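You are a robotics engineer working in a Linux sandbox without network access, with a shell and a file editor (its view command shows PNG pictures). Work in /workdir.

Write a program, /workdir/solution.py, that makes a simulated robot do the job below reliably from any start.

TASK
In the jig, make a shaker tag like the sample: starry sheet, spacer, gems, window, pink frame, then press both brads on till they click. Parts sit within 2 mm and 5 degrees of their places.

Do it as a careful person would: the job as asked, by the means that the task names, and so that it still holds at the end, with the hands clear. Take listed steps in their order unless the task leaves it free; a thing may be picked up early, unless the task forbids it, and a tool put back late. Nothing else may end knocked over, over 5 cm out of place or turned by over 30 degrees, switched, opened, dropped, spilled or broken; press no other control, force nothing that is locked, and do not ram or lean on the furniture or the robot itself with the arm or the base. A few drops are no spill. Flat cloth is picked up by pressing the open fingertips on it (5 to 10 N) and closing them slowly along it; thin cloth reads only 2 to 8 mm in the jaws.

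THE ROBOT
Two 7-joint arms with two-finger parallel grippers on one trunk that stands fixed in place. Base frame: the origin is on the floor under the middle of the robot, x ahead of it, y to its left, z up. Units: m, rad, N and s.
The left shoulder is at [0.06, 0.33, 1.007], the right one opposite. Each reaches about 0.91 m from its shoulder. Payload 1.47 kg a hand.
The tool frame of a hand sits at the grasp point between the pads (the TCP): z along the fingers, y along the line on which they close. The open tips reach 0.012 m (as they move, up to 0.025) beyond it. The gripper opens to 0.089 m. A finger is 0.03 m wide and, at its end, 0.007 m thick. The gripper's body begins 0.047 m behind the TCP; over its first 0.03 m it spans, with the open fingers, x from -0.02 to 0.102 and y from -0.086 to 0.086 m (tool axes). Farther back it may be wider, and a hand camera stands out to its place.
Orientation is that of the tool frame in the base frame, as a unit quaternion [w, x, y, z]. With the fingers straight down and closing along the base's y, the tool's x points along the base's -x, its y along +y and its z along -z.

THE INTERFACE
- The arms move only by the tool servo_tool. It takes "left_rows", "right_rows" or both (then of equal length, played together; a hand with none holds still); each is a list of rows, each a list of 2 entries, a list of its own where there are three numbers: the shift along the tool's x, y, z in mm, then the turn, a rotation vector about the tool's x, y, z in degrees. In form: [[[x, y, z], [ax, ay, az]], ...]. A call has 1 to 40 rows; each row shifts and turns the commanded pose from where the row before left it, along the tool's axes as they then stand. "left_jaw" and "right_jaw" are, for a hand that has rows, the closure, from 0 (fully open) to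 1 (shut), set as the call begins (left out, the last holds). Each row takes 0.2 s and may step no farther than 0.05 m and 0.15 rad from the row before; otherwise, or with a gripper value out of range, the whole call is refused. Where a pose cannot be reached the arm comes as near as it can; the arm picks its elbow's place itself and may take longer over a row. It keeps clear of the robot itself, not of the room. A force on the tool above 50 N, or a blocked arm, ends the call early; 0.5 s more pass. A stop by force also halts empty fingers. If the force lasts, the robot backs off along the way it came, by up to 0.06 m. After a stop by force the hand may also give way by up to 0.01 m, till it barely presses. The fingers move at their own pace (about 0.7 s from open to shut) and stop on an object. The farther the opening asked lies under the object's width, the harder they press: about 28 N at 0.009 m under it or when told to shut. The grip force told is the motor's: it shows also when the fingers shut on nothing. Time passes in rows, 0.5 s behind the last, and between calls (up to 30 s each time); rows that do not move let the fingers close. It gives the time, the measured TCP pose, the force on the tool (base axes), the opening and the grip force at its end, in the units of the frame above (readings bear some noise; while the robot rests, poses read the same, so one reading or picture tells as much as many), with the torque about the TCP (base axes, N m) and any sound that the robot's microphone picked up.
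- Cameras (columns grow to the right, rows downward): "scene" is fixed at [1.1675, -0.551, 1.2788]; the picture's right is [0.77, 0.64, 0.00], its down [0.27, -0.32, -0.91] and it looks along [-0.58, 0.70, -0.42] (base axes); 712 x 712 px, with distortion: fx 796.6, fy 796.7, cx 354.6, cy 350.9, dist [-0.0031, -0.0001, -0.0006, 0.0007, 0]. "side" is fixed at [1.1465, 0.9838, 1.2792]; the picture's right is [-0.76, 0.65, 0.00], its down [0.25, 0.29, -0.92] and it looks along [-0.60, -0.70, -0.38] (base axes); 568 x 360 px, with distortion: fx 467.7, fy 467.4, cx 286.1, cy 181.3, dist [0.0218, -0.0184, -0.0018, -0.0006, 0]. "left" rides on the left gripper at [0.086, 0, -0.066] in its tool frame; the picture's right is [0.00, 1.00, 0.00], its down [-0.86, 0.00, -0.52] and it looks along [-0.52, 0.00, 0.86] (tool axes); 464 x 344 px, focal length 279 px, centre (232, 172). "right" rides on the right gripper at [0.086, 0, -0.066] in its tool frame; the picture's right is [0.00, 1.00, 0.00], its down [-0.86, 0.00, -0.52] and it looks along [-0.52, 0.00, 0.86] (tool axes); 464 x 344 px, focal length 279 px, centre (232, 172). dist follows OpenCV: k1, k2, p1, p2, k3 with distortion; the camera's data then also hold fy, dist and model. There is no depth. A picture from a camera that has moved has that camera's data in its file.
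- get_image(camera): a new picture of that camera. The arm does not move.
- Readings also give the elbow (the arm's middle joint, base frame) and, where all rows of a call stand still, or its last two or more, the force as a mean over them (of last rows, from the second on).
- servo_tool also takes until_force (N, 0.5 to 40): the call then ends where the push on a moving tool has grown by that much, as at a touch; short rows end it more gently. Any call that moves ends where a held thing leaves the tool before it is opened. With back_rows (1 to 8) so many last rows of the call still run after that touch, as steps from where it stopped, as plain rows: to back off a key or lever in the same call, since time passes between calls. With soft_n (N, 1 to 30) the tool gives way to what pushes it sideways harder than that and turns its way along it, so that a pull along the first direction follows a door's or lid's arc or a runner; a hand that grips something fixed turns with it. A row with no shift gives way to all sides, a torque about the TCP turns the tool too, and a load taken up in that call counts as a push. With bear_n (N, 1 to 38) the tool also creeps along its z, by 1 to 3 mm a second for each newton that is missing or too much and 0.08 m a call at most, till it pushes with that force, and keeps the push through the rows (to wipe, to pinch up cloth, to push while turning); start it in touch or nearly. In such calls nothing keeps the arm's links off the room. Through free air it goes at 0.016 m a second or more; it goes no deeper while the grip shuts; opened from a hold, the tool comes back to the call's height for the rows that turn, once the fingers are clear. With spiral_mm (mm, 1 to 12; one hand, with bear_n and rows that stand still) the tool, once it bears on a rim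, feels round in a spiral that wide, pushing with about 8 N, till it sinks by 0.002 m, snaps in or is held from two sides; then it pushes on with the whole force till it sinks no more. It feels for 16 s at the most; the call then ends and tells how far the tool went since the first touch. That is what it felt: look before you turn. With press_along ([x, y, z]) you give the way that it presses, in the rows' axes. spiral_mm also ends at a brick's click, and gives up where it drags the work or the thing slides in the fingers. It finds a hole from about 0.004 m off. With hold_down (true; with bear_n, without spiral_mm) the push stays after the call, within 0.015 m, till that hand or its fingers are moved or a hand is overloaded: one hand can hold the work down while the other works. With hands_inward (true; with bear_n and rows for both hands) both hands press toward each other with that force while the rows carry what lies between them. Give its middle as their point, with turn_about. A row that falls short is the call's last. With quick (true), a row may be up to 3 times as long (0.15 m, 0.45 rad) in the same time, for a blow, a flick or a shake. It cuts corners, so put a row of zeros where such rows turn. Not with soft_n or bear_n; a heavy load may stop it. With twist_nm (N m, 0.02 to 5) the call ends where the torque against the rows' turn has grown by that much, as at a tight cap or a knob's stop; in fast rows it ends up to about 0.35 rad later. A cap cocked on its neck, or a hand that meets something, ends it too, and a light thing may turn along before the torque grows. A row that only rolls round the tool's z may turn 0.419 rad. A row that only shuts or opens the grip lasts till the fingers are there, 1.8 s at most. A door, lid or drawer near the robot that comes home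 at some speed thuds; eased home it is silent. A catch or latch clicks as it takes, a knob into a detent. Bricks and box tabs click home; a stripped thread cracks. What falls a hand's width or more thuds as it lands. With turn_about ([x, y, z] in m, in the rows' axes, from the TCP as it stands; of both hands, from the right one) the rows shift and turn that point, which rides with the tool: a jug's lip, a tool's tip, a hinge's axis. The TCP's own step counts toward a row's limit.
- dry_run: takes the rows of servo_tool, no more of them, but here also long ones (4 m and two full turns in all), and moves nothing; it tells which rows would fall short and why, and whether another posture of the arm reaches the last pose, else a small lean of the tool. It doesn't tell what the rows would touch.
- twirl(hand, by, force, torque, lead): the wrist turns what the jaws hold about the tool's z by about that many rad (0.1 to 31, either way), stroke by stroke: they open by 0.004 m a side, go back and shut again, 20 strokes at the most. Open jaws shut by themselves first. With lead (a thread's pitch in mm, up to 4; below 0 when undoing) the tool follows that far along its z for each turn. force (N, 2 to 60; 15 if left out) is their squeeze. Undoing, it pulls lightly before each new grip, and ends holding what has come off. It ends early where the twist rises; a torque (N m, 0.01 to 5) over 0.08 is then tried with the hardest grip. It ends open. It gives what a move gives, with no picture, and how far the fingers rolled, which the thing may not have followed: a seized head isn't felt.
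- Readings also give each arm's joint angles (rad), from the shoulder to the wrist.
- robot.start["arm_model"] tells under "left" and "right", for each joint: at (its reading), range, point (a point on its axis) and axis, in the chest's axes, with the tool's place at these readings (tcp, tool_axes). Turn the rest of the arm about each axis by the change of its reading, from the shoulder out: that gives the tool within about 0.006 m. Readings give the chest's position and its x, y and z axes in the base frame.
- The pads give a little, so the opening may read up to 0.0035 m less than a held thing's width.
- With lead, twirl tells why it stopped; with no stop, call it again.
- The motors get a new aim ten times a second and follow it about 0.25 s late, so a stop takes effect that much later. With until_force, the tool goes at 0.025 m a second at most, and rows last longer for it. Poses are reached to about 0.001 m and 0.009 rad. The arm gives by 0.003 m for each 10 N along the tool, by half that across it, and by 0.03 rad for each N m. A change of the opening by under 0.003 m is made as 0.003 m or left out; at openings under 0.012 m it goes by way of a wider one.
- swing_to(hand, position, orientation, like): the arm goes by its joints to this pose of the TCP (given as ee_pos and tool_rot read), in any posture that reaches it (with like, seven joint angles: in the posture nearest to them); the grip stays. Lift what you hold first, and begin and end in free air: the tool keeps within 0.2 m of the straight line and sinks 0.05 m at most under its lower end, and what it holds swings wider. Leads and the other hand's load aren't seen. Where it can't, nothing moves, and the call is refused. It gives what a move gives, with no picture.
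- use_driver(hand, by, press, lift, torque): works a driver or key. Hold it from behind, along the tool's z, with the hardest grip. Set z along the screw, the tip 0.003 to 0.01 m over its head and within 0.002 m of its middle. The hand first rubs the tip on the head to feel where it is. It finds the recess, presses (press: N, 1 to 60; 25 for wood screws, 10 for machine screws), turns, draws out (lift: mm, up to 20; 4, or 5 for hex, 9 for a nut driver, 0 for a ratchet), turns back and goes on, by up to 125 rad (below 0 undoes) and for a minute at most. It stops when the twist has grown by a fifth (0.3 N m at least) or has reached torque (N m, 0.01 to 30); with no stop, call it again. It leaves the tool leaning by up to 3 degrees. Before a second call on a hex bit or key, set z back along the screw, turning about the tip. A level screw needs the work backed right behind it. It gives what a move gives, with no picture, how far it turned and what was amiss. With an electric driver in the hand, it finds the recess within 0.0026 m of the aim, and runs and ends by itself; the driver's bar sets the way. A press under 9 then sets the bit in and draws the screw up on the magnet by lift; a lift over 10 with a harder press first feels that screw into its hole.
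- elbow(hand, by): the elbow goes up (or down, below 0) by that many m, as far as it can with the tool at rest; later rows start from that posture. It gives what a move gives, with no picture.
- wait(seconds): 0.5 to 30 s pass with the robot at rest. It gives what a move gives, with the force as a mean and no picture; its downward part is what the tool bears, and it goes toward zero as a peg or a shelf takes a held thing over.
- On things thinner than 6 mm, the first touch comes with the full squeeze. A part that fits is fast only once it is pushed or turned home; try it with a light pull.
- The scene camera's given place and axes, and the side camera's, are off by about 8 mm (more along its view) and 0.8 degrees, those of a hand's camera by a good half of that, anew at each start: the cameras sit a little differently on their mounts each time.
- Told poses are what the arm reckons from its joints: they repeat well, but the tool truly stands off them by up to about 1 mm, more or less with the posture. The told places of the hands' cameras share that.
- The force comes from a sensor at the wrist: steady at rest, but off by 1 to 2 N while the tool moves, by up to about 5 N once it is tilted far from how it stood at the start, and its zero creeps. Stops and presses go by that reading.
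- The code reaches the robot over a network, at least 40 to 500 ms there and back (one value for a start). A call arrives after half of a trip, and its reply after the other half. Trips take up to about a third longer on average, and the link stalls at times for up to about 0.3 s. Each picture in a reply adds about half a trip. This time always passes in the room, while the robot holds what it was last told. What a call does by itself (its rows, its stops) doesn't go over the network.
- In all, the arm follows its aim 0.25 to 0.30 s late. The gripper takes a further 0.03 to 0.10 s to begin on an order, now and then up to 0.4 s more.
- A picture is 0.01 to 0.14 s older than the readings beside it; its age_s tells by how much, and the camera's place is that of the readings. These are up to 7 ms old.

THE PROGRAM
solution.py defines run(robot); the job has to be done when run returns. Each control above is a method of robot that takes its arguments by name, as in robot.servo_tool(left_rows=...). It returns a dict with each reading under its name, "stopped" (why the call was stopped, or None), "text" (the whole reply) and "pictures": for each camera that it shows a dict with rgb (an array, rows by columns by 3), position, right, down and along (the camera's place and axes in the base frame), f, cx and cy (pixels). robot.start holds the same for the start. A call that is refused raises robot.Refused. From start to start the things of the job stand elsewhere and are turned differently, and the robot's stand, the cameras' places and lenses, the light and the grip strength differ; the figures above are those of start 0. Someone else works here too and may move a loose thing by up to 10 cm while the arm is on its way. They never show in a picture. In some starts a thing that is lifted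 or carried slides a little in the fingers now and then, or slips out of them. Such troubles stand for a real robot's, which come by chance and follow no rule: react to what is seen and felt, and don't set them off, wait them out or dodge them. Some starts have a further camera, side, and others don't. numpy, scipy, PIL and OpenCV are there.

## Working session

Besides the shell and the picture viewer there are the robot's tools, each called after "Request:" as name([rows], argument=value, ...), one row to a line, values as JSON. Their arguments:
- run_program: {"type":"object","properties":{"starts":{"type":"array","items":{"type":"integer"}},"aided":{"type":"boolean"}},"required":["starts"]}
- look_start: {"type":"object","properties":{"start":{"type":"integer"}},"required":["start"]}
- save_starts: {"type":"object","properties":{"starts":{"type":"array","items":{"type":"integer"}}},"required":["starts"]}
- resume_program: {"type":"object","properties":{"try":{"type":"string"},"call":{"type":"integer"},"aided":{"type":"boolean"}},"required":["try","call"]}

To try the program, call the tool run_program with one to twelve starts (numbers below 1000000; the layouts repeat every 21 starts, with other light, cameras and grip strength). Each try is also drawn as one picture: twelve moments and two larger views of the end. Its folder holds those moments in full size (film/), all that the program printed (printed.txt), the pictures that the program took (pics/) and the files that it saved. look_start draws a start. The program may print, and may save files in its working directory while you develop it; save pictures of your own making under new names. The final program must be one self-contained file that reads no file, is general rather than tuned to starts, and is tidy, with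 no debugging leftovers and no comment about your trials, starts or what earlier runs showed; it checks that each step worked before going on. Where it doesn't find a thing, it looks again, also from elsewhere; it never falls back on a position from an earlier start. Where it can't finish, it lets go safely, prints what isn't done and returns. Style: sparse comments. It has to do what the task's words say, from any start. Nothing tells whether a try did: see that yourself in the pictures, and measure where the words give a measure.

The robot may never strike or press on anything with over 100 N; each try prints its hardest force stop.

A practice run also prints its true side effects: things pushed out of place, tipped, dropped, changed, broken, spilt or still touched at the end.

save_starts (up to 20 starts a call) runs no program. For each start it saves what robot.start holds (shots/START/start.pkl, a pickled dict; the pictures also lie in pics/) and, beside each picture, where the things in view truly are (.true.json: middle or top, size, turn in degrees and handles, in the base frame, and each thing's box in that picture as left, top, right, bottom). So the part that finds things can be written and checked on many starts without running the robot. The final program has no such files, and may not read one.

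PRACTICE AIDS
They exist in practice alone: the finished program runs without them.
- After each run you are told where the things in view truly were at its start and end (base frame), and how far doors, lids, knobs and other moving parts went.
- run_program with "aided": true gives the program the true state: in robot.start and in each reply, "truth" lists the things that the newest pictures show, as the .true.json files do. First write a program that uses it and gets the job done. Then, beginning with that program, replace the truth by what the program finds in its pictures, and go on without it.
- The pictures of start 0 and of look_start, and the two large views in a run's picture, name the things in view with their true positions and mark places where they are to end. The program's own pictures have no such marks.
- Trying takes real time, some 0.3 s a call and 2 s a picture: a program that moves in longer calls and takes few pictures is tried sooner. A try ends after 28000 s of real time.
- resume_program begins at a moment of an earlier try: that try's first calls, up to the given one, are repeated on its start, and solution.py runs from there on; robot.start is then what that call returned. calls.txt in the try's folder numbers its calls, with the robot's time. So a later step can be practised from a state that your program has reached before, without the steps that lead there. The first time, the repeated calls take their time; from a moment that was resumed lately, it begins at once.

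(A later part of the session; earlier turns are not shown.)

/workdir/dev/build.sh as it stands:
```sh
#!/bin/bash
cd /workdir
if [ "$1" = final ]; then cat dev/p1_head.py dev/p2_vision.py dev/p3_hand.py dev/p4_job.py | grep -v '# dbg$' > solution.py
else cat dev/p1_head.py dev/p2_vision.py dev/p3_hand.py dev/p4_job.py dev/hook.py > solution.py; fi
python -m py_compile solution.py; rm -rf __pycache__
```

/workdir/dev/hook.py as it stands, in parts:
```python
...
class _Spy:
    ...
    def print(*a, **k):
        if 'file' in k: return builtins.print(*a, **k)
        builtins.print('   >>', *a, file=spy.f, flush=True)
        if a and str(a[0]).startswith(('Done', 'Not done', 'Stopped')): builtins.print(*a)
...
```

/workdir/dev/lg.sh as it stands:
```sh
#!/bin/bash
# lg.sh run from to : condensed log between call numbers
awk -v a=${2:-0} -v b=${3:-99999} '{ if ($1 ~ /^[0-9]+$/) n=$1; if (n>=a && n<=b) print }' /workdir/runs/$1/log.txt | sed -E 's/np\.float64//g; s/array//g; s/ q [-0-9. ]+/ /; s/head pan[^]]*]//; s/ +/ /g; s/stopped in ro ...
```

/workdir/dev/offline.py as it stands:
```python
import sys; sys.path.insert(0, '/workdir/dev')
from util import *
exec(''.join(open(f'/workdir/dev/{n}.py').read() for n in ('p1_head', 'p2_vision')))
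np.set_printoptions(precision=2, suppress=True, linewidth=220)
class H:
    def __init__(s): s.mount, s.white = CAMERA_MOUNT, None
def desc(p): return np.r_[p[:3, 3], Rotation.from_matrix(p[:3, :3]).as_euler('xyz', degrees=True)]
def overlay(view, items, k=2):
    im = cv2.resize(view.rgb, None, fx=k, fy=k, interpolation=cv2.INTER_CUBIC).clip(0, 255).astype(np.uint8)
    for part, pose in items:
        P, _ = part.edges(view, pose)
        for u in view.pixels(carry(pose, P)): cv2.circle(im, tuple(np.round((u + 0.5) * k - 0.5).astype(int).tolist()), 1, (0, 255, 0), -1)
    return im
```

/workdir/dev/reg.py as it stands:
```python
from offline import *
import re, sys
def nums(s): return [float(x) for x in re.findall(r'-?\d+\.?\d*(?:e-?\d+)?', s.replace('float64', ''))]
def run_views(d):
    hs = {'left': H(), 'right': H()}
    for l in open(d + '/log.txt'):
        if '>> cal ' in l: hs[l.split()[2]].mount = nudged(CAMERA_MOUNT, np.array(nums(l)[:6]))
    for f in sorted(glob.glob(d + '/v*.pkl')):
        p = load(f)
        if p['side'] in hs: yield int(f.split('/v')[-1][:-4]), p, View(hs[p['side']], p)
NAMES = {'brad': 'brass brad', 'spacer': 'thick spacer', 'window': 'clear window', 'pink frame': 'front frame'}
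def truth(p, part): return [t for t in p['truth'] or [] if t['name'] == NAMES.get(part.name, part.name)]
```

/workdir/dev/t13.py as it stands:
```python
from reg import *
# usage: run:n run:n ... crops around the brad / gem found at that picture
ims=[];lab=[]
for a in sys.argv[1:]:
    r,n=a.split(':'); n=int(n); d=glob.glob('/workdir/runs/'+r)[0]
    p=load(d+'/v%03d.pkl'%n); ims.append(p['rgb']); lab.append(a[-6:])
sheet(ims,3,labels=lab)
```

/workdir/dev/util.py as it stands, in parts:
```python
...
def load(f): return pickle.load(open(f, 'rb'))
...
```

View /workdir/view/a.png

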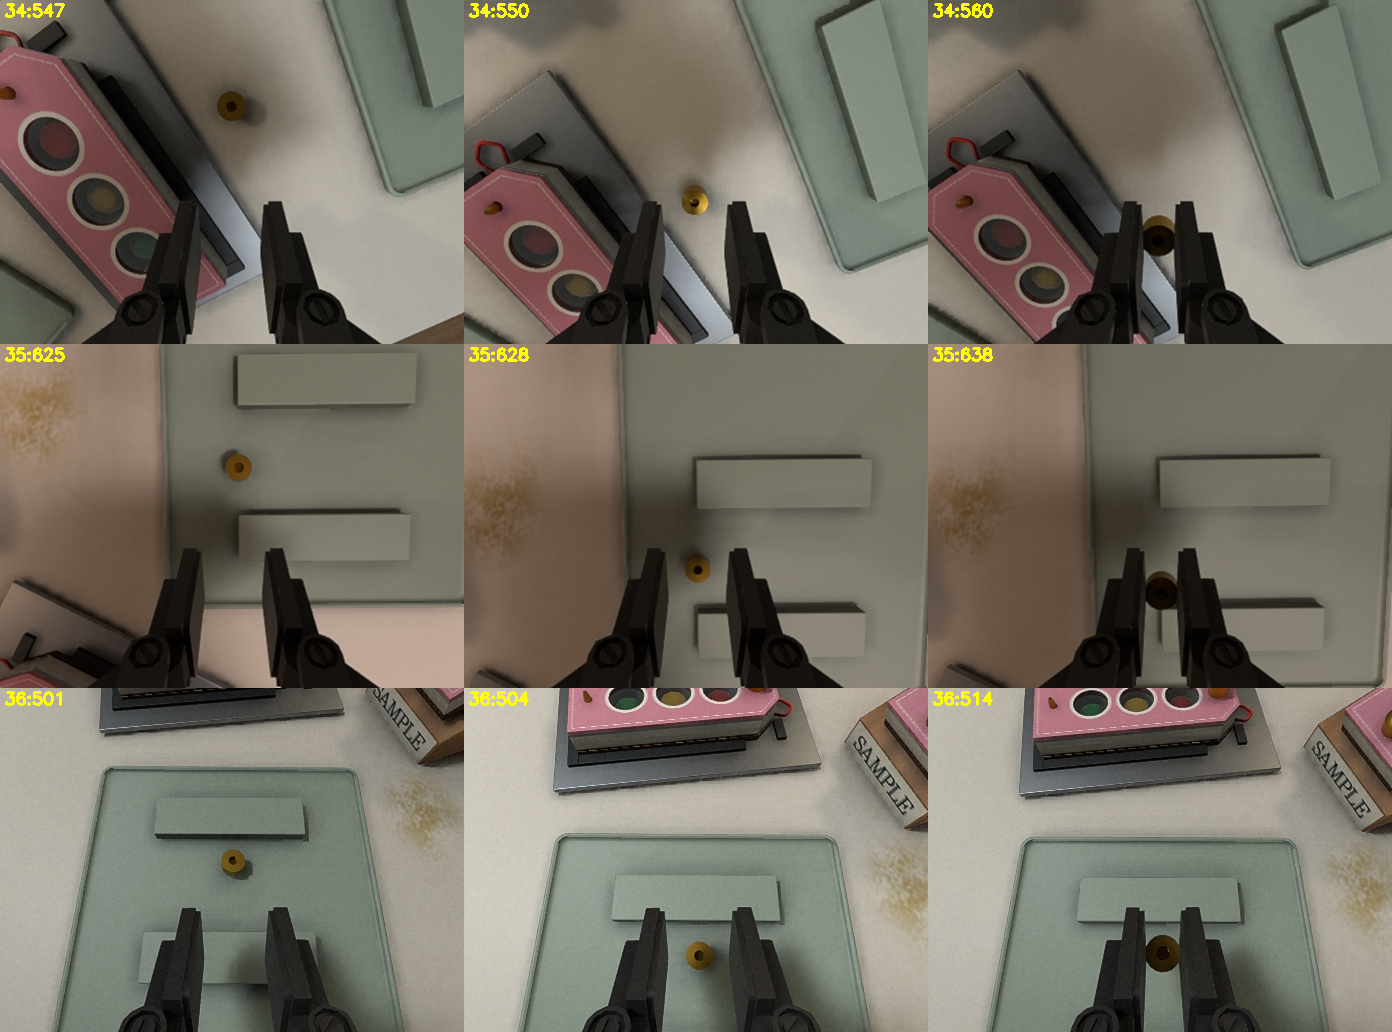

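```bash
cd /workdir/dev; W=170 ./lg.sh 023_start37 193 235 | grep -v "servo\|wait" | head -50; python t13.py $(grep "IMG" ../runs/023_start37/log.txt | awk '$1>193 && $1<214 {printf "023_start37:%s ", $1}')
```

```text
 >> DROPPED gold gem 1 0.31 [688.47 209.9 806.08 0.1 -0.11 -14.61]
 >> SLIPPED
 >> spot gold gem []
 >> spot gold gem [(([744.78, 302.52, 763.47]), 0.44)]
198 IMG left
 >> spot gold gem []
201 IMG left
 >> spot gold gem []
204 IMG left
 >> spot gold gem []
207 IMG left
 >> spot gold gem []
209 swing l t328 520.3 522.1 981.1 F [-1.1, 0.6, -0.6] o88.8 g0 
210 swing r t330 641.4 -146.9 999.5 F [0.0, -0.1, 0.2] o88.8 g0 
213 IMG right
 >> spot gold gem []
215 swing r t337 522.6 -518.6 980.6 F [-0.2, -0.5, 0.0] o88.8 g0 
216 swing l t340 640.9 83.2 1006.4 F [-1.5, 2.1, -0.3] o88.8 g0 
219 IMG left
 >> spot gold gem []
221 swing l t347 518.6 522.0 980.1 F [-1.3, 0.9, -0.6] o88.8 g0 
222 swing r t349 640.6 -302.3 999.6 F [-0.2, -0.6, -0.5] o88.8 g0 
225 IMG right
 >> spot gold gem []
227 swing r t355 520.6 -519.8 980.1 F [-0.3, -0.4, 0.2] o88.8 g0 
228 swing l t357 638.1 431.6 1006.2 F [-1.8, 1.8, -0.7] o88.8 g0 
231 IMG left
 >> spot gold gem []
234 IMG left
 >> spot gold gem []
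```

View /workdir/view/a.png

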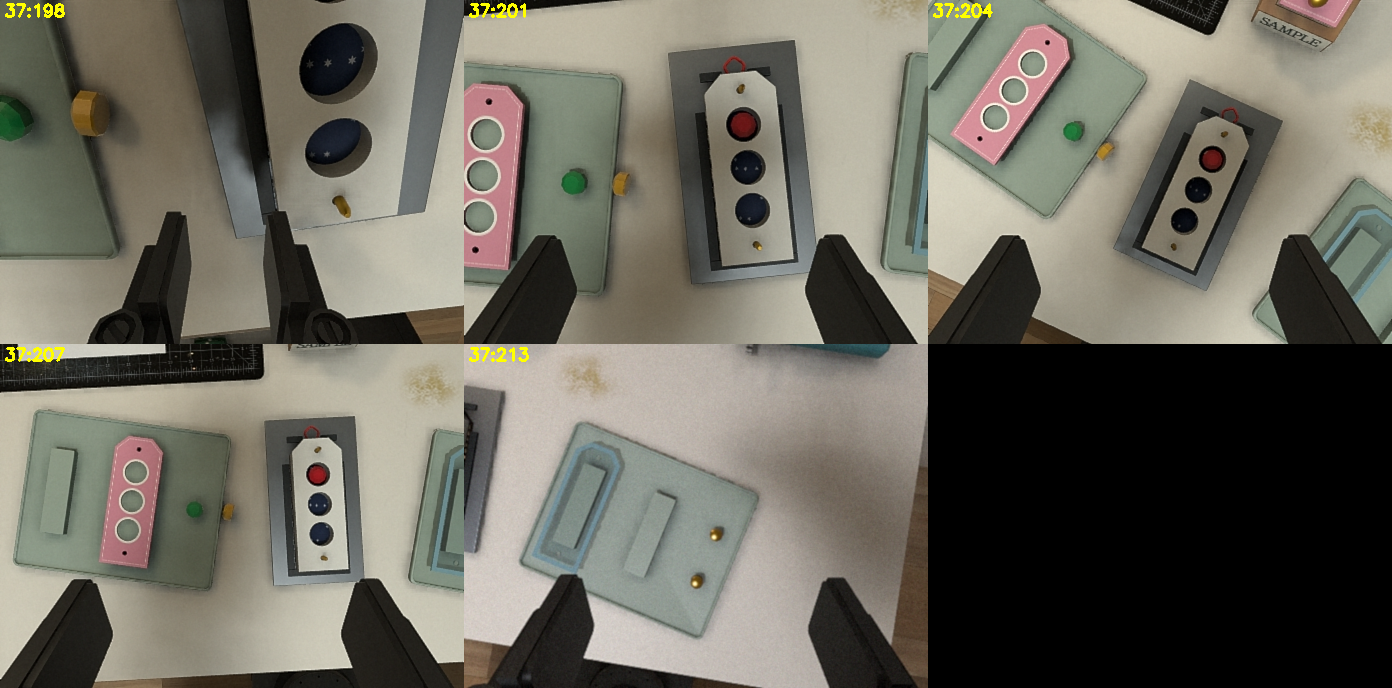

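```bash
cd /workdir; dev/build.sh; cat dev/n1.py
```

```text
from reg import *
rows=[];first=[]
for d in sorted(glob.glob(f'/workdir/runs/{sys.argv[1]}*')):
    L=open(d+'/log.txt').read().split('\n'); pend=None; fresh=False
    for i,l in enumerate(L):
        if '>> PUT' in l: fresh='gem' in l; lean=int(l.split()[-1])
        if '>> down' in l: dn=nums(l)[:2]
        if '>> NUDGE' in l:
            P=[np.array(nums(L[k].split(' t',1)[1])[1:4]) for k in (i-1,i+1,i+2,i+3)]
            pend=(np.array(nums(l)[:2]),P)
        if '>> RESULT' in l and 'gem' in l:
            r=np.array(nums(l)[:2])
            if fresh: first.append(np.r_[r,dn,lean]); fresh=False
            if pend:
                o,P=pend; pend=None
                rows.append(np.r_[o,r,r-o,(P[1]-P[0])[:2],(P[2]-P[0])[:2],(P[3]-P[0])[:2]])
R=np.array(rows); F=np.array(first)
if len(R): print(R[:14]); print(R.mean(0)); print(R.std(0)); print('gem-tool',(R[:,4:6]-R[:,8:10]).mean(0),(R[:,4:6]-R[:,8:10]).std(0))
print(len(F),F.mean(0),F.std(0),np.sort(np.linalg.norm(F[:,:2],axis=1))[-6:])
```

Request:
run_program(starts=[38,39,40,41,42,43,44,45,46,47,48,49])

```text
start 38: the program ran to its end; ended at 633 s after 445 calls; force stops 0; side effects: none; picture: runs/024_start38/film.png
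truly, at the start (base frame, m): starry sheet middle [0.671, -0.258, 0.773], turned -98.0 degrees; thick spacer middle [0.717, 0.274, 0.778], turned -107.0 degrees; clear window middle [0.685, -0.169, 0.773], turned -98.0 degrees; front frame middle [0.69, 0.188, 0.773], turned -107.0 degrees; red gem middle [0.616, 0.135, 0.768], turned -107.0 degrees; gold gem middle [0.721, 0.102, 0.768], turned -107.0 degrees; green gem middle [0.668, 0.119, 0.768], turned -107.0 degrees; brass brad middle [0.631, -0.326, 0.769], turned -98.0 degrees; brass brad middle [0.691, -0.335, 0.769], turned -98.0 degrees; gem tray middle [0.695, 0.203, 0.765], turned -107.0 degrees; tag back middle [0.751, -0.03, 0.78], turned -90.0 degrees; tag jig middle [0.745, -0.03, 0.764], turned -90.0 degrees
truly, at the end (base frame, m): starry sheet middle [0.739, -0.03, 0.771], turned -90.0 degrees; thick spacer middle [0.74, -0.03, 0.778], turned -90.0 degrees; clear window middle [0.74, -0.031, 0.785], turned -90.0 degrees; front frame middle [0.739, -0.031, 0.787], turned -90.0 degrees; red gem middle [0.774, -0.032, 0.777], turned -132.0 degrees; gold gem middle [0.739, -0.031, 0.777], turned -107.0 degrees; green gem middle [0.706, -0.029, 0.777], turned -102.0 degrees; brass brad middle [0.678, -0.031, 0.795], turned -76.0 degrees; brass brad middle [0.8, -0.031, 0.795], turned -78.0 degrees; brad tray middle [0.674, -0.243, 0.765], turned -98.0 degrees; gem tray middle [0.695, 0.201, 0.765], turned -107.0 degrees
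truly, parts that move: cover of the winter card turns from 0 (shut) to 170 (open) degrees: -0 at the start, -0 to -0 on the way, -0 at the end; press cover plate turns from 0 (shut) to 108 (open) degrees: 0 at the start, 0 to 0 on the way, 0 at the end; press bed slides from 0 (shut) to 250 (open) mm: 0 at the start, 0 to 0 on the way, 0 at the end
Done: the tag is assembled and both brads clicked.

start 39: the program ran to its end; ended at 667 s after 443 calls; force stops 0; side effects: none; picture: runs/024_start39/film.png
truly, at the start (base frame, m): starry sheet middle [0.655, -0.128, 0.773], turned -68.0 degrees; thick spacer middle [0.72, 0.435, 0.778], turned -107.0 degrees; clear window middle [0.622, -0.044, 0.773], turned -68.0 degrees; front frame middle [0.694, 0.348, 0.773], turned -107.0 degrees; red gem middle [0.62, 0.295, 0.768], turned -107.0 degrees; gold gem middle [0.725, 0.263, 0.768], turned -107.0 degrees; green gem middle [0.673, 0.279, 0.768], turned -107.0 degrees; brass brad middle [0.654, -0.207, 0.769], turned -68.0 degrees; brass brad middle [0.71, -0.185, 0.769], turned -68.0 degrees; gem tray middle [0.698, 0.363, 0.765], turned -107.0 degrees; tag back middle [0.701, 0.12, 0.78], turned -90.0 degrees; tag jig middle [0.695, 0.12, 0.764], turned -90.0 degrees; brad tray middle [0.65, -0.114, 0.765], turned -68.0 degrees
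truly, at the end (base frame, m): starry sheet middle [0.69, 0.12, 0.771], turned -90.0 degrees; thick spacer middle [0.69, 0.121, 0.778], turned -90.0 degrees; clear window middle [0.69, 0.121, 0.785], turned -90.0 degrees; front frame middle [0.689, 0.12, 0.787], turned -90.0 degrees; red gem middle [0.722, 0.122, 0.777], turned -118.0 degrees; gold gem middle [0.689, 0.121, 0.777], turned -118.0 degrees; green gem middle [0.654, 0.121, 0.777], turned -119.0 degrees; brass brad middle [0.628, 0.12, 0.795], turned -41.0 degrees; brass brad middle [0.75, 0.12, 0.795], turned -48.0 degrees; gem tray middle [0.698, 0.363, 0.765], turned -107.0 degrees; paper sheet middle [0.881, 0.655, 0.761], its own corners [[0.86, 0.782, 0.759], [0.756, 0.688, 0.759], [0.902, 0.528, 0.762], [1.005, 0.622, 0.762]], 100% lying open; paper sheet middle [0.884, 0.66, 0.761], its own corners [[0.86, 0.786, 0.759], [0.759, 0.69, 0.759], [0.907, 0.533, 0.762], [1.008, 0.629, 0.762]], 100% lying open
truly, parts that move: press cover plate turns from 0 (shut) to 108 (open) degrees: 0 at the start, 0 to 0 on the way, 0 at the end; press bed slides from 0 (shut) to 250 (open) mm: 0 at the start, 0 to 0 on the way, 0 at the end; cover of the winter card turns from 0 (shut) to 170 (open) degrees: -0 at the start, -0 to -0 on the way, -0 at the end
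Done: the tag is assembled and both brads clicked.

start 40: the program ran to its end; ended at 587 s after 406 calls; force stops 0; side effects: none; picture: runs/024_start40/film.png
truly, at the start (base frame, m): starry sheet middle [0.595, -0.253, 0.773], turned -85.0 degrees; thick spacer middle [0.645, 0.317, 0.778], turned -106.0 degrees; clear window middle [0.586, -0.164, 0.773], turned -85.0 degrees; front frame middle [0.62, 0.231, 0.773], turned -106.0 degrees; red gem middle [0.547, 0.176, 0.768], turned -106.0 degrees; gold gem middle [0.652, 0.145, 0.768], turned -106.0 degrees; green gem middle [0.599, 0.161, 0.768], turned -106.0 degrees; brass brad middle [0.571, -0.329, 0.769], turned -85.0 degrees; brass brad middle [0.631, -0.323, 0.769], turned -85.0 degrees; brad tray middle [0.593, -0.238, 0.765], turned -85.0 degrees; gem tray middle [0.624, 0.245, 0.765], turned -106.0 degrees; tag back middle [0.651, 0.02, 0.78], turned -90.0 degrees; tag jig middle [0.645, 0.02, 0.764], turned -90.0 degrees
truly, at the end (base frame, m): starry sheet middle [0.639, 0.02, 0.771], turned -90.0 degrees; thick spacer middle [0.639, 0.02, 0.778], turned -90.0 degrees; clear window middle [0.639, 0.02, 0.785], turned -90.0 degrees; front frame middle [0.639, 0.02, 0.787], turned -90.0 degrees; red gem middle [0.674, 0.019, 0.777], turned -108.0 degrees; gold gem middle [0.64, 0.02, 0.777], turned -108.0 degrees; green gem middle [0.606, 0.019, 0.777], turned -108.0 degrees; brass brad middle [0.578, 0.02, 0.795], turned -52.0 degrees; brass brad middle [0.7, 0.02, 0.795], turned -57.0 degrees; gem tray middle [0.624, 0.245, 0.765], turned -106.0 degrees; brad tray middle [0.593, -0.238, 0.765], turned -85.0 degrees; paper sheet middle [0.831, 0.555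, 0.761], its own corners [[0.81, 0.682, 0.759], [0.707, 0.588, 0.759], [0.852, 0.428, 0.762], [0.955, 0.522, 0.762]], 100% lying open; paper sheet middle [0.834, 0.56, 0.761], its own corners [[0.81, 0.686, 0.759], [0.709, 0.59, 0.759], [0.857, 0.433, 0.762], [0.959, 0.529, 0.762]], 100% lying open
truly, parts that move: cover of the winter card turns from 0 (shut) to 170 (open) degrees: -0 at the start, -0 to -0 on the way, -0 at the end; press cover plate turns from 0 (shut) to 108 (open) degrees: 0 at the start, 0 to 0 on the way, 0 at the end; press bed slides from 0 (shut) to 250 (open) mm: 0 at the start, 0 to 0 on the way, 0 at the end; floating hinge of the press cover slides from 0 (shut) to 1 (open) mm: -0.3 at the start, -0.3 to -0.3 on the way, -0.3 at the end
Done: the tag is assembled and both brads clicked.

start 41: the program ran to its end; ended at 626 s after 403 calls; force stops 0; side effects: none; picture: runs/024_start41/film.png
truly, at the start (base frame, m): starry sheet middle [0.647, -0.081, 0.773], turned -107.0 degrees; thick spacer middle [0.645, 0.49, 0.778], turned -71.0 degrees; clear window middle [0.673, 0.005, 0.773], turned -107.0 degrees; front frame middle [0.674, 0.405, 0.773], turned -71.0 degrees; red gem middle [0.645, 0.318, 0.768], turned -71.0 degrees; gold gem middle [0.749, 0.353, 0.768], turned -71.0 degrees; green gem middle [0.697, 0.336, 0.768], turned -71.0 degrees; brass brad middle [0.597, -0.143, 0.769], turned -107.0 degrees; brass brad middle [0.655, -0.16, 0.769], turned -107.0 degrees; brad tray middle [0.651, -0.067, 0.765], turned -107.0 degrees
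truly, at the end (base frame, m): starry sheet middle [0.689, 0.171, 0.771], turned -90.0 degrees; thick spacer middle [0.689, 0.171, 0.778], turned -90.0 degrees; clear window middle [0.689, 0.171, 0.785], turned -90.0 degrees; front frame middle [0.69, 0.171, 0.787], turned -90.0 degrees; red gem middle [0.723, 0.171, 0.777], turned -84.0 degrees; gold gem middle [0.689, 0.17, 0.777], turned -88.0 degrees; green gem middle [0.655, 0.171, 0.777], turned -86.0 degrees; brass brad middle [0.75, 0.17, 0.795], turned -78.0 degrees; brass brad middle [0.628, 0.17, 0.795], turned -81.0 degrees; gem tray middle [0.669, 0.419, 0.765], turned -71.0 degrees; tag back middle [0.7, 0.17, 0.78], turned -90.0 degrees; tag jig middle [0.695, 0.17, 0.764], turned -90.0 degrees
truly, parts that move: press cover plate turns from 0 (shut) to 108 (open) degrees: 0 at the start, 0 to 0 on the way, 0 at the end; press bed slides from 0 (shut) to 250 (open) mm: 0 at the start, 0 to 0 on the way, 0 at the end; cover of the winter card turns from 0 (shut) to 170 (open) degrees: -0 at the start, -0 to -0 on the way, -0 at the end
Done: the tag is assembled and both brads clicked.

start 42: the program ran to its end; ended at 554 s after 422 calls; force stops 0; side effects: none; picture: runs/024_start42/film.png
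truly, at the start (base frame, m): starry sheet middle [0.683, -0.118, 0.773], turned -70.0 degrees; thick spacer middle [0.646, 0.428, 0.778], turned -67.0 degrees; clear window middle [0.653, -0.033, 0.773], turned -70.0 degrees; front frame middle [0.681, 0.345, 0.773], turned -67.0 degrees; red gem middle [0.659, 0.256, 0.768], turned -67.0 degrees; gold gem middle [0.76, 0.299, 0.768], turned -67.0 degrees; green gem middle [0.709, 0.278, 0.768], turned -67.0 degrees; brass brad middle [0.68, -0.197, 0.769], turned -70.0 degrees; brass brad middle [0.736, -0.176, 0.769], turned -70.0 degrees; gem tray middle [0.675, 0.359, 0.765], turned -67.0 degrees; tag back middle [0.701, 0.12, 0.78], turned -90.0 degrees; tag jig middle [0.695, 0.12, 0.764], turned -90.0 degrees
truly, at the end (base frame, m): starry sheet middle [0.69, 0.121, 0.771], turned -90.0 degrees; thick spacer middle [0.69, 0.121, 0.778], turned -90.0 degrees; clear window middle [0.69, 0.121, 0.785], turned -90.0 degrees; front frame middle [0.69, 0.121, 0.787], turned -90.0 degrees; red gem middle [0.724, 0.121, 0.777], turned -80.0 degrees; gold gem middle [0.69, 0.12, 0.777], turned -82.0 degrees; green gem middle [0.656, 0.12, 0.777], turned -83.0 degrees; brass brad middle [0.628, 0.12, 0.795], turned -45.0 degrees; brass brad middle [0.75, 0.12, 0.795], turned -54.0 degrees; gem tray middle [0.675, 0.359, 0.765], turned -67.0 degrees; paper sheet middle [0.881, 0.655, 0.761], its own corners [[0.86, 0.782, 0.759], [0.757, 0.688, 0.759], [0.902, 0.528, 0.762], [1.005, 0.622, 0.762]], 100% lying open; paper sheet middle [0.884, 0.66, 0.761], its own corners [[0.86, 0.786, 0.759], [0.759, 0.69, 0.759], [0.907, 0.533, 0.762], [1.009, 0.629, 0.762]], 100% lying open
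truly, parts that move: press cover plate turns from 0 (shut) to 108 (open) degrees: 0 at the start, 0 to 0 on the way, 0 at the end; press bed slides from 0 (shut) to 250 (open) mm: 0 at the start, 0 to 0 on the way, 0 at the end; cover of the winter card turns from 0 (shut) to 170 (open) degrees: -0 at the start, -0 to -0 on the way, -0 at the end
Done: the tag is assembled and both brads clicked.

start 43: the program ran to its end; ended at 543 s after 428 calls; force stops 0; side effects: none; picture: runs/024_start43/film.png
truly, at the start (base frame, m): starry sheet middle [0.61, -0.192, 0.773], turned -86.0 degrees; thick spacer middle [0.641, 0.343, 0.778], turned -90.0 degrees; clear window middle [0.605, -0.102, 0.773], turned -86.0 degrees; front frame middle [0.641, 0.253, 0.773], turned -90.0 degrees; red gem middle [0.585, 0.18, 0.768], turned -90.0 degrees; gold gem middle [0.695, 0.179, 0.768], turned -90.0 degrees; green gem middle [0.64, 0.18, 0.768], turned -90.0 degrees; brass brad middle [0.585, -0.266, 0.769], turned -86.0 degrees; brass brad middle [0.645, -0.262, 0.769], turned -86.0 degrees; brad tray middle [0.609, -0.177, 0.765], turned -86.0 degrees; gem tray middle [0.641, 0.268, 0.765], turned -90.0 degrees; tag back middle [0.651, 0.07, 0.78], turned -90.0 degrees; tag jig middle [0.645, 0.07, 0.764], turned -90.0 degrees
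truly, at the end (base frame, m): starry sheet middle [0.64, 0.07, 0.771], turned -90.0 degrees; thick spacer middle [0.64, 0.07, 0.778], turned -90.0 degrees; clear window middle [0.64, 0.071, 0.785], turned -90.0 degrees; front frame middle [0.639, 0.07, 0.787], turned -90.0 degrees; red gem middle [0.673, 0.071, 0.777], turned -100.0 degrees; gold gem middle [0.64, 0.07, 0.777], turned -100.0 degrees; green gem middle [0.606, 0.07, 0.777], turned -99.0 degrees; brass brad middle [0.578, 0.07, 0.795], turned -56.0 degrees; brass brad middle [0.7, 0.07, 0.795], turned -62.0 degrees; gem tray middle [0.641, 0.268, 0.765], turned -90.0 degrees; paper sheet middle [0.831, 0.605, 0.761], its own corners [[0.81, 0.732, 0.759], [0.707, 0.638, 0.759], [0.852, 0.478, 0.762], [0.955, 0.572, 0.762]], 100% lying open; paper sheet middle [0.834, 0.61, 0.761], its own corners [[0.81, 0.736, 0.759], [0.709, 0.64, 0.759], [0.857, 0.483, 0.762], [0.959, 0.579, 0.762]], 100% lying open; brad tray middle [0.61, -0.176, 0.765], turned -86.0 degrees
truly, parts that move: cover of the winter card turns from 0 (shut) to 170 (open) degrees: -0 at the start, -0 to -0 on the way, -0 at the end; press cover plate turns from 0 (shut) to 108 (open) degrees: 0 at the start, 0 to 0 on the way, 0 at the end; press bed slides from 0 (shut) to 250 (open) mm: 0 at the start, 0 to 0 on the way, 0 at the end
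Done: the tag is assembled and both brads clicked.

start 44: the program ran to its end; ended at 647 s after 399 calls; force stops 0; side effects: none; picture: runs/024_start44/film.png
truly, at the start (base frame, m): starry sheet middle [0.718, -0.06, 0.773], turned -80.0 degrees; thick spacer middle [0.693, 0.46, 0.778], turned -97.0 degrees; clear window middle [0.702, 0.028, 0.773], turned -80.0 degrees; front frame middle [0.683, 0.371, 0.773], turned -97.0 degrees; red gem middle [0.62, 0.305, 0.768], turned -97.0 degrees; gold gem middle [0.729, 0.292, 0.768], turned -97.0 degrees; green gem middle [0.674, 0.299, 0.768], turned -97.0 degrees; brass brad middle [0.702, -0.138, 0.769], turned -80.0 degrees; brass brad middle [0.761, -0.127, 0.769], turned -80.0 degrees; brad tray middle [0.716, -0.046, 0.765], turned -80.0 degrees
truly, at the end (base frame, m): starry sheet middle [0.739, 0.17, 0.771], turned -90.0 degrees; thick spacer middle [0.739, 0.17, 0.778], turned -90.0 degrees; clear window middle [0.739, 0.17, 0.785], turned -90.0 degrees; front frame middle [0.739, 0.17, 0.787], turned -90.0 degrees; red gem middle [0.773, 0.17, 0.777], turned -111.0 degrees; gold gem middle [0.738, 0.17, 0.777], turned -112.0 degrees; green gem middle [0.704, 0.169, 0.777], turned -113.0 degrees; brass brad middle [0.8, 0.17, 0.795], turned -56.0 degrees; brass brad middle [0.678, 0.17, 0.795], turned -4.0 degrees; gem tray middle [0.685, 0.386, 0.765], turned -96.0 degrees
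truly, parts that move: cover of the winter card turns from 0 (shut) to 170 (open) degrees: -0 at the start, -0 to -0 on the way, -0 at the end; press cover plate turns from 0 (shut) to 108 (open) degrees: 0 at the start, 0 to 0 on the way, 0 at the end; press bed slides from 0 (shut) to 250 (open) mm: 0 at the start, 0 to 0 on the way, 0 at the end; floating hinge of the press cover slides from 0 (shut) to 1 (open) mm: -0.3 at the start, -0.3 to -0.3 on the way, -0.3 at the end
Done: the tag is assembled and both brads clicked.

start 45: the program ran to its end; ended at 591 s after 401 calls; force stops 0; side effects: none; picture: runs/024_start45/film.png
truly, at the start (base frame, m): starry sheet middle [0.653, -0.184, 0.773], turned -79.0 degrees; thick spacer middle [0.618, 0.376, 0.778], turned -73.0 degrees; clear window middle [0.636, -0.096, 0.773], turned -79.0 degrees; front frame middle [0.644, 0.29, 0.773], turned -73.0 degrees; red gem middle [0.613, 0.204, 0.768], turned -73.0 degrees; gold gem middle [0.718, 0.236, 0.768], turned -73.0 degrees; green gem middle [0.666, 0.22, 0.768], turned -73.0 degrees; brass brad middle [0.638, -0.261, 0.769], turned -79.0 degrees; brass brad middle [0.697, -0.25, 0.769], turned -79.0 degrees
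truly, at the end (base frame, m): starry sheet middle [0.689, 0.07, 0.771], turned -90.0 degrees; thick spacer middle [0.689, 0.07, 0.778], turned -90.0 degrees; clear window middle [0.689, 0.071, 0.785], turned -90.0 degrees; front frame middle [0.689, 0.071, 0.787], turned -90.0 degrees; red gem middle [0.724, 0.07, 0.777], turned -83.0 degrees; gold gem middle [0.689, 0.07, 0.777], turned -83.0 degrees; green gem middle [0.655, 0.07, 0.777], turned -83.0 degrees; brass brad middle [0.75, 0.07, 0.795], turned -53.0 degrees; brass brad middle [0.628, 0.07, 0.795], turned -50.0 degrees; gem tray middle [0.64, 0.304, 0.765], turned -73.0 degrees; paper sheet middle [0.881, 0.605, 0.761], its own corners [[0.86, 0.732, 0.759], [0.757, 0.638, 0.759], [0.902, 0.478, 0.762], [1.005, 0.572, 0.762]], 100% lying open; paper sheet middle [0.884, 0.61, 0.761], its own corners [[0.86, 0.736, 0.759], [0.759, 0.64, 0.759], [0.907, 0.483, 0.762], [1.009, 0.579, 0.762]], 100% lying open; brad tray middle [0.65, -0.169, 0.765], turned -79.0 degrees
truly, parts that move: cover of the winter card turns from 0 (shut) to 170 (open) degrees: -0 at the start, -0 to -0 on the way, -0 at the end; press cover plate turns from 0 (shut) to 108 (open) degrees: 0 at the start, 0 to 0 on the way, 0 at the end; press bed slides from 0 (shut) to 250 (open) mm: 0 at the start, 0 to 0 on the way, 0 at the end; floating hinge of the press cover slides from 0 (shut) to 1 (open) mm: -0.3 at the start, -0.3 to -0.3 on the way, -0.3 at the end
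Done: the tag is assembled and both brads clicked.

start 46: the program ran to its end; ended at 653 s after 424 calls; force stops 0; side effects: none; picture: runs/024_start46/film.png
truly, at the start (base frame, m): starry sheet middle [0.648, -0.171, 0.773], turned -73.0 degrees; thick spacer middle [0.7, 0.39, 0.778], turned -92.0 degrees; clear window middle [0.622, -0.085, 0.773], turned -73.0 degrees; front frame middle [0.697, 0.3, 0.773], turned -92.0 degrees; red gem middle [0.64, 0.229, 0.768], turned -92.0 degrees; gold gem middle [0.75, 0.225, 0.768], turned -92.0 degrees; green gem middle [0.695, 0.227, 0.768], turned -92.0 degrees; brass brad middle [0.64, -0.249, 0.769], turned -73.0 degrees; brass brad middle [0.697, -0.232, 0.769], turned -73.0 degrees; brad tray middle [0.643, -0.156, 0.765], turned -73.0 degrees; tag back middle [0.701, 0.07, 0.78], turned -90.0 degrees; tag jig middle [0.695, 0.07, 0.764], turned -90.0 degrees; gem tray middle [0.698, 0.315, 0.765], turned -92.0 degrees
truly, at the end (base frame, m): starry sheet middle [0.689, 0.07, 0.771], turned -90.0 degrees; thick spacer middle [0.689, 0.07, 0.778], turned -90.0 degrees; clear window middle [0.69, 0.07, 0.785], turned -90.0 degrees; front frame middle [0.69, 0.07, 0.787], turned -90.0 degrees; red gem middle [0.724, 0.07, 0.777], turned -100.0 degrees; gold gem middle [0.69, 0.07, 0.777], turned -100.0 degrees; green gem middle [0.655, 0.069, 0.777], turned -100.0 degrees; brass brad middle [0.75, 0.07, 0.795], turned -48.0 degrees; brass brad middle [0.628, 0.07, 0.795], turned -46.0 degrees; gem tray middle [0.698, 0.315, 0.765], turned -92.0 degrees; paper sheet middle [0.881, 0.605, 0.761], its own corners [[0.86, 0.732, 0.759], [0.757, 0.638, 0.759], [0.902,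 0.478, 0.762], [1.005, 0.572, 0.762]], 100% lying open; paper sheet middle [0.884, 0.61, 0.761], its own corners [[0.86, 0.736, 0.759], [0.759, 0.64, 0.759], [0.907, 0.483, 0.762], [1.009, 0.579, 0.762]], 100% lying open; brad tray middle [0.644, -0.156, 0.765], turned -73.0 degrees
truly, parts that move: cover of the winter card turns from 0 (shut) to 170 (open) degrees: -0 at the start, -0 to -0 on the way, -0 at the end; press cover plate turns from 0 (shut) to 108 (open) degrees: 0 at the start, 0 to 0 on the way, 0 at the end; press bed slides from 0 (shut) to 250 (open) mm: 0 at the start, 0 to 0 on the way, 0 at the end
Done: the tag is assembled and both brads clicked.

start 47: the program ran to its end; ended at 634 s after 397 calls; force stops 0; side effects: none; picture: runs/024_start47/film.png
truly, at the start (base frame, m): starry sheet middle [0.718, -0.107, 0.773], turned -74.0 degrees; thick spacer middle [0.722, 0.485, 0.778], turned -109.0 degrees; clear window middle [0.693, -0.02, 0.773], turned -74.0 degrees; front frame middle [0.693, 0.399, 0.773], turned -109.0 degrees; red gem middle [0.617, 0.348, 0.768], turned -109.0 degrees; gold gem middle [0.721, 0.313, 0.768], turned -109.0 degrees; green gem middle [0.669, 0.33, 0.768], turned -109.0 degrees; brass brad middle [0.71, -0.185, 0.769], turned -74.0 degrees; brass brad middle [0.767, -0.169, 0.769], turned -74.0 degrees
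truly, at the end (base frame, m): starry sheet middle [0.689, 0.17, 0.771], turned -90.0 degrees; thick spacer middle [0.69, 0.17, 0.778], turned -90.0 degrees; clear window middle [0.689, 0.17, 0.785], turned -90.0 degrees; front frame middle [0.689, 0.17, 0.787], turned -90.0 degrees; red gem middle [0.723, 0.17, 0.777], turned -125.0 degrees; gold gem middle [0.69, 0.171, 0.777], turned -122.0 degrees; green gem middle [0.656, 0.169, 0.777], turned -125.0 degrees; brass brad middle [0.75, 0.17, 0.795], turned -48.0 degrees; brass brad middle [0.628, 0.17, 0.795], turned -45.0 degrees; gem tray middle [0.697, 0.414, 0.765], turned -109.0 degrees; tag back middle [0.7, 0.17, 0.78], turned -90.0 degrees; tag jig middle [0.695, 0.17, 0.764], turned -90.0 degrees
truly, parts that move: press cover plate turns from 0 (shut) to 108 (open) degrees: 0 at the start, 0 to 0 on the way, 0 at the end; press bed slides from 0 (shut) to 250 (open) mm: 0 at the start, 0 to 0 on the way, 0 at the end; cover of the winter card turns from 0 (shut) to 170 (open) degrees: -0 at the start, -0 to -0 on the way, -0 at the end; roller bearings slides from 0 (shut) to 3 (open) mm: -0 at the start, -0 to -0 on the way, -0 at the end; press roller turns from 0 (shut) to 360 (open) degrees: -0 at the start, -0 to -0 on the way, -0 at the end
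Done: the tag is assembled and both brads clicked.

start 48: the program ran to its end; ended at 587 s after 421 calls; force stops 0; side effects: none; picture: runs/024_start48/film.png
truly, at the start (base frame, m): starry sheet middle [0.617, -0.265, 0.773], turned -77.0 degrees; thick spacer middle [0.587, 0.256, 0.778], turned -80.0 degrees; clear window middle [0.596, -0.177, 0.773], turned -77.0 degrees; front frame middle [0.603, 0.167, 0.773], turned -80.0 degrees; red gem middle [0.562, 0.086, 0.768], turned -80.0 degrees; gold gem middle [0.67, 0.106, 0.768], turned -80.0 degrees; green gem middle [0.616, 0.096, 0.768], turned -80.0 degrees; brass brad middle [0.604, -0.343, 0.769], turned -77.0 degrees; brass brad middle [0.663, -0.329, 0.769], turned -77.0 degrees; brad tray middle [0.613, -0.25, 0.765], turned -77.0 degrees; tag back middle [0.651, -0.03, 0.78], turned -90.0 degrees; tag jig middle [0.645, -0.03, 0.764], turned -90.0 degrees; gem tray middle [0.6, 0.182, 0.765], turned -80.0 degrees
truly, at the end (base frame, m): starry sheet middle [0.64, -0.031, 0.771], turned -90.0 degrees; thick spacer middle [0.639, -0.031, 0.778], turned -90.0 degrees; clear window middle [0.639, -0.031, 0.785], turned -90.0 degrees; front frame middle [0.639, -0.031, 0.787], turned -90.0 degrees; red gem middle [0.673, -0.031, 0.777], turned -97.0 degrees; gold gem middle [0.64, -0.031, 0.777], turned -82.0 degrees; green gem middle [0.606, -0.032, 0.777], turned -78.0 degrees; brass brad middle [0.578, -0.031, 0.795], turned -45.0 degrees; brass brad middle [0.7, -0.031, 0.795], turned -51.0 degrees; brad tray middle [0.614, -0.25, 0.765], turned -77.0 degrees; paper sheet middle [0.831, 0.505, 0.761], its own corners [[0.81, 0.632, 0.759], [0.707, 0.538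, 0.759], [0.852, 0.378, 0.762], [0.955, 0.472, 0.762]], 100% lying open; paper sheet middle [0.834, 0.51, 0.761], its own corners [[0.81, 0.636, 0.759], [0.709, 0.54, 0.759], [0.857, 0.383, 0.762], [0.959, 0.479, 0.762]], 100% lying open; gem tray middle [0.601, 0.182, 0.765], turned -80.0 degrees
truly, parts that move: cover of the winter card turns from 0 (shut) to 170 (open) degrees: -0 at the start, -0 to -0 on the way, -0 at the end; press cover plate turns from 0 (shut) to 108 (open) degrees: 0 at the start, 0 to 0 on the way, 0 at the end; press bed slides from 0 (shut) to 250 (open) mm: 0 at the start, 0 to 0 on the way, 0 at the end
Done: the tag is assembled and both brads clicked.

start 49: the program ran to its end; ended at 494 s after 395 calls; force stops 0; side effects: none; picture: runs/024_start49/film.png
truly, at the start (base frame, m): starry sheet middle [0.695, -0.175, 0.773], turned -83.0 degrees; thick spacer middle [0.671, 0.368, 0.778], turned -71.0 degrees; clear window middle [0.683, -0.086, 0.773], turned -83.0 degrees; front frame middle [0.7, 0.283, 0.773], turned -71.0 degrees; red gem middle [0.671, 0.196, 0.768], turned -71.0 degrees; gold gem middle [0.775, 0.232, 0.768], turned -71.0 degrees; green gem middle [0.723, 0.214, 0.768], turned -71.0 degrees; brass brad middle [0.674, -0.251, 0.769], turned -83.0 degrees; brass brad middle [0.734, -0.244, 0.769], turned -83.0 degrees
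truly, at the end (base frame, m): starry sheet middle [0.739, 0.071, 0.771], turned -90.0 degrees; thick spacer middle [0.739, 0.071, 0.778], turned -90.0 degrees; clear window middle [0.74, 0.071, 0.785], turned -90.0 degrees; front frame middle [0.74, 0.071, 0.787], turned -90.0 degrees; red gem middle [0.774, 0.07, 0.777], turned -83.0 degrees; gold gem middle [0.74, 0.07, 0.777], turned -83.0 degrees; green gem middle [0.705, 0.071, 0.777], turned -83.0 degrees; brass brad middle [0.8, 0.071, 0.795], turned -61.0 degrees; brass brad middle [0.678, 0.071, 0.795], turned -44.0 degrees; gem tray middle [0.695, 0.297, 0.765], turned -71.0 degrees
truly, parts that move: cover of the winter card turns from 0 (shut) to 170 (open) degrees: -0 at the start, -0 to -0 on the way, -0 at the end; press cover plate turns from 0 (shut) to 108 (open) degrees: 0 at the start, 0 to 0 on the way, 0 at the end; press bed slides from 0 (shut) to 250 (open) mm: 0 at the start, 0 to 0 on the way, 0 at the end
Done: the tag is assembled and both brads clicked.
```

```bash
cd /workdir; python dev/summ.py 024 38 39 | cut -c1-420; cd dev; python n1.py 024 | tail -5; python summ.py 024 | grep -c NUDGE;  python summ.py 024 | grep -o "![0-9]* [A-Z][A-Z ]*" | awk '{print $2}' | sort | uniq -c
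```

```text
== 024_start38
 calr 738.9 -31.1 770.7 -0.1 e1.00 call 739.9 -31.7 771.0 -0.1 e1.00 S
57 starry r L10 flF-6.95 g(0.1 -0.1 -0.1 -0.0 s0.77) d8.2 dn(-0.2 0.9 1.9) R(-0.2 0.3 0.6 s0.76)
93 spacer l L19 flF-8.68 g(-0.1 0.1 0.0 -0.0 s0.58) d9.0 dn(1.1 -0.3 0.0) R(1.4 -0.7 -0.3 s0.95)
136 red ge r L18 flT1.26 g(0.9 -0.2 0.1 -0.3 s0.78) g(-0.0 -0.0 0.1 -0.1 s0.25) dn(-0.4 0.4 11.4) g(0.2 0.3 0.3 0.3 s0.19) dn(0.3 0.1 11.3) g(-0.3 -0.4 0.1 -0.1 s0.78) R(1.2 2.7 0.0 s0.70) !170 NUDGE [1.16 2.73 0.  ] [-0.41 -0.63 -0.48] g(-0.1 -0.1 0.1 -0.0 s0.81) R(0.3 -1.3 0.0 s0.73) !180 NUDGE [ 0.27 -1.31  0.  ] [-0.94  0.3  -0.84] g(-0.1 0.2 0.0 0.0 s0.80) R(0.3 -0.5 0.0 s0.69)
196 gold g l L18 flT-0.23 g(0.6 -0.8 0.1 -0.3 s0.93) g(0.2 0.1 -0.2 -0.0 s0.52) dn(-0.0 -0.4 11.0) g(-0.3 -0.2 0.1 -0.1 s0.90) R(0.2 -0.5 0.0 s0.90)
228 green  l L9 flT-0.4 g(0.3 0.4 -0.1 0.1 s0.89) g(-0.2 -0.1 -0.1 -0.1 s0.65) dn(0.3 0.5 9.8) g(-0.0 0.3 0.1 -0.2 s0.83) R(1.8 -0.4 0.0 s0.69) g(-0.1 -0.1 0.1 0.0 s0.84) R(1.2 -0.4 0.0 s0.71) !265 NUDGE [ 1.24 -0.41  0.  ] [-0.19 -0.56 -0.62] g(-0.0 0.0 0.1 0.0 s0.83) R(-0.1 1.6 0.0 s0.71) !275 NUDGE [-0.08  1.58  0.  ] [-0.33 -0.46 -0.62] g(0.1 0.1 0.1 -0.0 s0.82) R(0.4 1.3 0.0 s0.71) g(-0.1 0.1 0.1 0.0 s0.83) R(-0
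306 window r L10 flF-5.59 g(0.4 0.5 -0.2 -0.2 s0.82) h320(0.1 0.0 -2.8 -0.8 0.9 -0.0 s0.75) d2.6 dn(0.3 0.2 0.0) R(0.1 0.3 -0.2 s0.87)
336 pink f l L19 flF-6.26 g(0.1 0.8 0.0 -0.1 s0.52) d6.7 dn(-1.0 -0.2 2.3) R(-0.4 -0.3 0.1 s0.96)
368 brad r r L24 flT-0.64 g(-0.6 0.1 -0.1 -0.3 s0.84) d4.2 dn(0.0 0.1 1.8) R(-0.3 0.4 1.0 s0.68)
393 PRESS right 32 t0.2 b15:-0.3 [snap@400] b25:-1.5
408 brad r r L0 flT0.11 g(-0.9 -0.4 -0.1 0.7 s0.79) d3.7 dn(-0.6 0.3 2.3) R(-1.2 -0.5 1.0 s0.65)
433 PRESS right 0 t0.2 b15:0.1 b25:-0.1 [snap@441] b32:-1.2 !445 Done: the tag is assembled and both brads clicked.
== 024_start39
 call 690.4 120.9 769.3 -0.0 e0.97 calr 690.1 119.4 770.5 -0.0 e1.00 S
60 starry r L22 flF-7.14 g(0.1 -0.1 0.0 -0.0 s0.72) h80(-0.0 0.7 -0.5 -3.3 -0.5 -0.3 s0.34) h83(-0.0 -0.3 -0.1 1.8 -0.3 0.1 s0.56) d7.5 dn(-0.5 0.4 1.9) R(-0.7 0.5 -0.3 s0.80)
96 spacer l L10 flF-7.4 g(-0.6 0.8 -0.2 -0.2 s0.53) d8.7 dn(-0.3 0.1 -0.8) R(-0.2 0.3 -0.3 s0.97)
136 red ge l L0 flT-0.04 g(-0.3 -0.0 -0.3 0.1 s0.89) h156(0.8 0.6 0.0 s0.46) g(0.7 -0.0 -0.1 -0.0 s0.37) dn(0.9 0.8 8.7) g(-0.4 -0.2 -0.1 -0.1 s0.35) dn(0.7 -0.5 8.7) g(-0.1 -0.0 -0.2 0.1 s0.35) dn(0.6 -0.8 8.5) g(0.0 0.1 -0.3 -0.1 s0.37) dn(0.4 0.6 8.5) g(0.1 0.1 -0.2 0.1 s0.37) dn(-0.5 0.4 8.4) g(-0.1 0.6 -0.0 0.1 s0.74) R(-0.5 0.5 0.0 s0.63)
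189 gold g l L0 flT-0.09 h196(1.0 -0.1 0.0 s0.31) g(-0.3 -0.0 -0.2 0.0 s0.86) g(-0.2 -0.5 -0.4 -0.1 s0.45) dn(0.1 0.9 8.4) g(-0.1 0.1 -0.3 -0.0 s0.45) dn(1.1 -0.4 8.7) g(0.2 -0.0 0.0 0.1 s0.48) dn(-0.1 0.1 9.4) g(0.3 0.5 -0.3 -0.1 s0.93) R(-0.3 -0.2 0.0 s0.74)
237 green  l L0 flT0.03 h244(0.9 -0.1 0.0 s0.38) g(-0.5 -0.2 -0.4 0.0 s0.87) g(0.2 -0.5 -0.4 0.1 s0.48) dn(-0.4 0.6 8.5) g(-0.1 0.3 -0.5 -0.1 s0.47) dn(1.0 0.6 8.1) h267(-1.0 -0.5 -0.0 s0.47) g(-0.4 0.2 -0.2 0.0 s0.50) dn(-0.8 -0.7 9.0) h272(1.0 0.2 -0.0 s0.46) g(0.4 -0.2 -0.4 0.1 s0.50) dn(1.1 0.5 8.4) g(-0.0 -0.2 -0.5 -0.1 s0.48) dn(-0.2 -0.5 8.4) g(0.4 0.6 0.1 -0.1 s0.77) R(-0.8 -0.6 0.0 s0.68)
286 window l L10 flF-4.83 g(-0.1 -0.3 -0.1 -0.1 s0.78) d8.1 dn(-0.2 -0.2 2.9) R(-0.2 -0.0 -0.1 s0.93)
318 pink f l L10 flF-4.99 g(-0.6 0.6 -0.4 -0.0 s0.44) d3.8 dn(-0.1 -1.0 5.2) R(0.4 -0.8 -0.2 s0.99)
359 brad r r L33 flT-0.14 g(-0.8 0.8 -0.2 -0.1 s0.92) d4.6 dn(-0.3 0.2 1.4) R(0.3 0.5 1.0 s0.53)
384 PRESS left 14 t0.0 b15:-0.6 [snap@394] b25:-1.5
405 brad r r L6 flT-0.68 g(-0.3 -0.3 -0.2 0.2 s0.78) d4.3 dn(0.2 0.2 1.7) R(0.1 -0.1 1.0 s0.64)
430 PRESS left 0 t0.3 [snap@439] b15:-1.2 !443 Done: the tag is assembled and both brads clicked.
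 [ 1.34 -0.51  0.88 -0.27 -0.46  0.24  0.    0.    0.    0.   -0.6   0.2 ]]
[ 0.97  0.03  0.23  0.41 -0.74  0.38  0.19  0.02  0.27 -0.06 -0.21  0.26]
[0.68 1.34 0.46 0.87 0.82 1.75 0.34 0.27 0.55 0.66 0.85 1.58]
gem-tool [-1.01  0.44] [0.56 1.27]
36 [ 0.39 -0.16 -0.08 -0.01  2.33] [0.72 0.72 0.34 0.36 5.01] [1.43 1.69 1.85 2.05 2.16 2.97]
7
     12 D
     10 NUDGE
      2 PICK
```

```bash
cd /workdir/dev; python - <<'E'
from reg import *
for d in sorted(glob.glob('/workdir/runs/02*'))[:2]+sorted(glob.glob('/workdir/runs/018*'))[:1]:
    f=sorted(glob.glob(d+'/v*.pkl'))[-3]; p=load(f)
    print(d, [ {k:v for k,v in t.items() if k in('name','middle','turn','turn_deg','top')} for t in (p['truth'] or [])][:6])
E
python summ.py 024 | grep -B1 -A1 "PICK" | cut -c1-250; ls /workdir/runs/024_start39 | grep -v "^v"; ls /workdir/runs/024_start39/film /workdir/runs/024_start39/pics | head -30
```

```text
/workdir/runs/020_start15 [{'name': 'starry sheet'}, {'name': 'thick spacer'}, {'name': 'clear window'}, {'name': 'front frame'}, {'name': 'red gem'}, {'name': 'gold gem'}]
/workdir/runs/020_start16 [{'name': 'starry sheet'}, {'name': 'thick spacer'}, {'name': 'clear window'}, {'name': 'front frame'}, {'name': 'red gem'}, {'name': 'gold gem'}]
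/workdir/runs/018_start1 [{'name': 'starry sheet'}, {'name': 'thick spacer'}, {'name': 'clear window'}, {'name': 'front frame'}, {'name': 'red gem'}, {'name': 'gold gem'}]
343 PRESS left 14 t-0.2 b15:-0.5 [snap@353] b25:-1.9
364 brad r r L6 flT-0.37 !369 PICK FAILED
383 brad r r L6 flT-0.27 g(-0.2 0.2 -0.5 0.3 s0.65) d4.0 dn(0.3 0.2 2.0) R(-0.5 -0.4 1.0 s0.60)
--
257 pink f l L10 flF-8.12 g(0.5 -0.1 -0.2 0.0 s0.52) d7.6 dn(0.7 0.1 1.4) R(0.6 -0.2 -0.3 s0.98)
289 brad l l L36 flT0.09 !294 PICK FAILED
305 brad l l L24 flT-0.72 g(0.7 -0.2 -0.1 -0.1 s0.80) d4.5 dn(-0.5 0.1 1.5) R(-0.4 0.6 1.0 s0.45)
calls.txt
film
film.png
log.txt
pics
printed.txt
solution.py
/workdir/runs/024_start39/film:
00_0s.png
01_24s.png
02_60s.png
03_88s.png
04_125s.png
05_162s.png
06_225s.png
07_279s.png
08_387s.png
09_480s.png
10_626s.png
11_667s.png

/workdir/runs/024_start39/pics:
000_left.json
000_left.png
000_right.json
000_right.png
000_scene.json
000_scene.png
000_side.json
000_side.png
008_right.json
008_right.png
015_left.json
015_left.png
019_left.json
019_left.png
022_left.json
```

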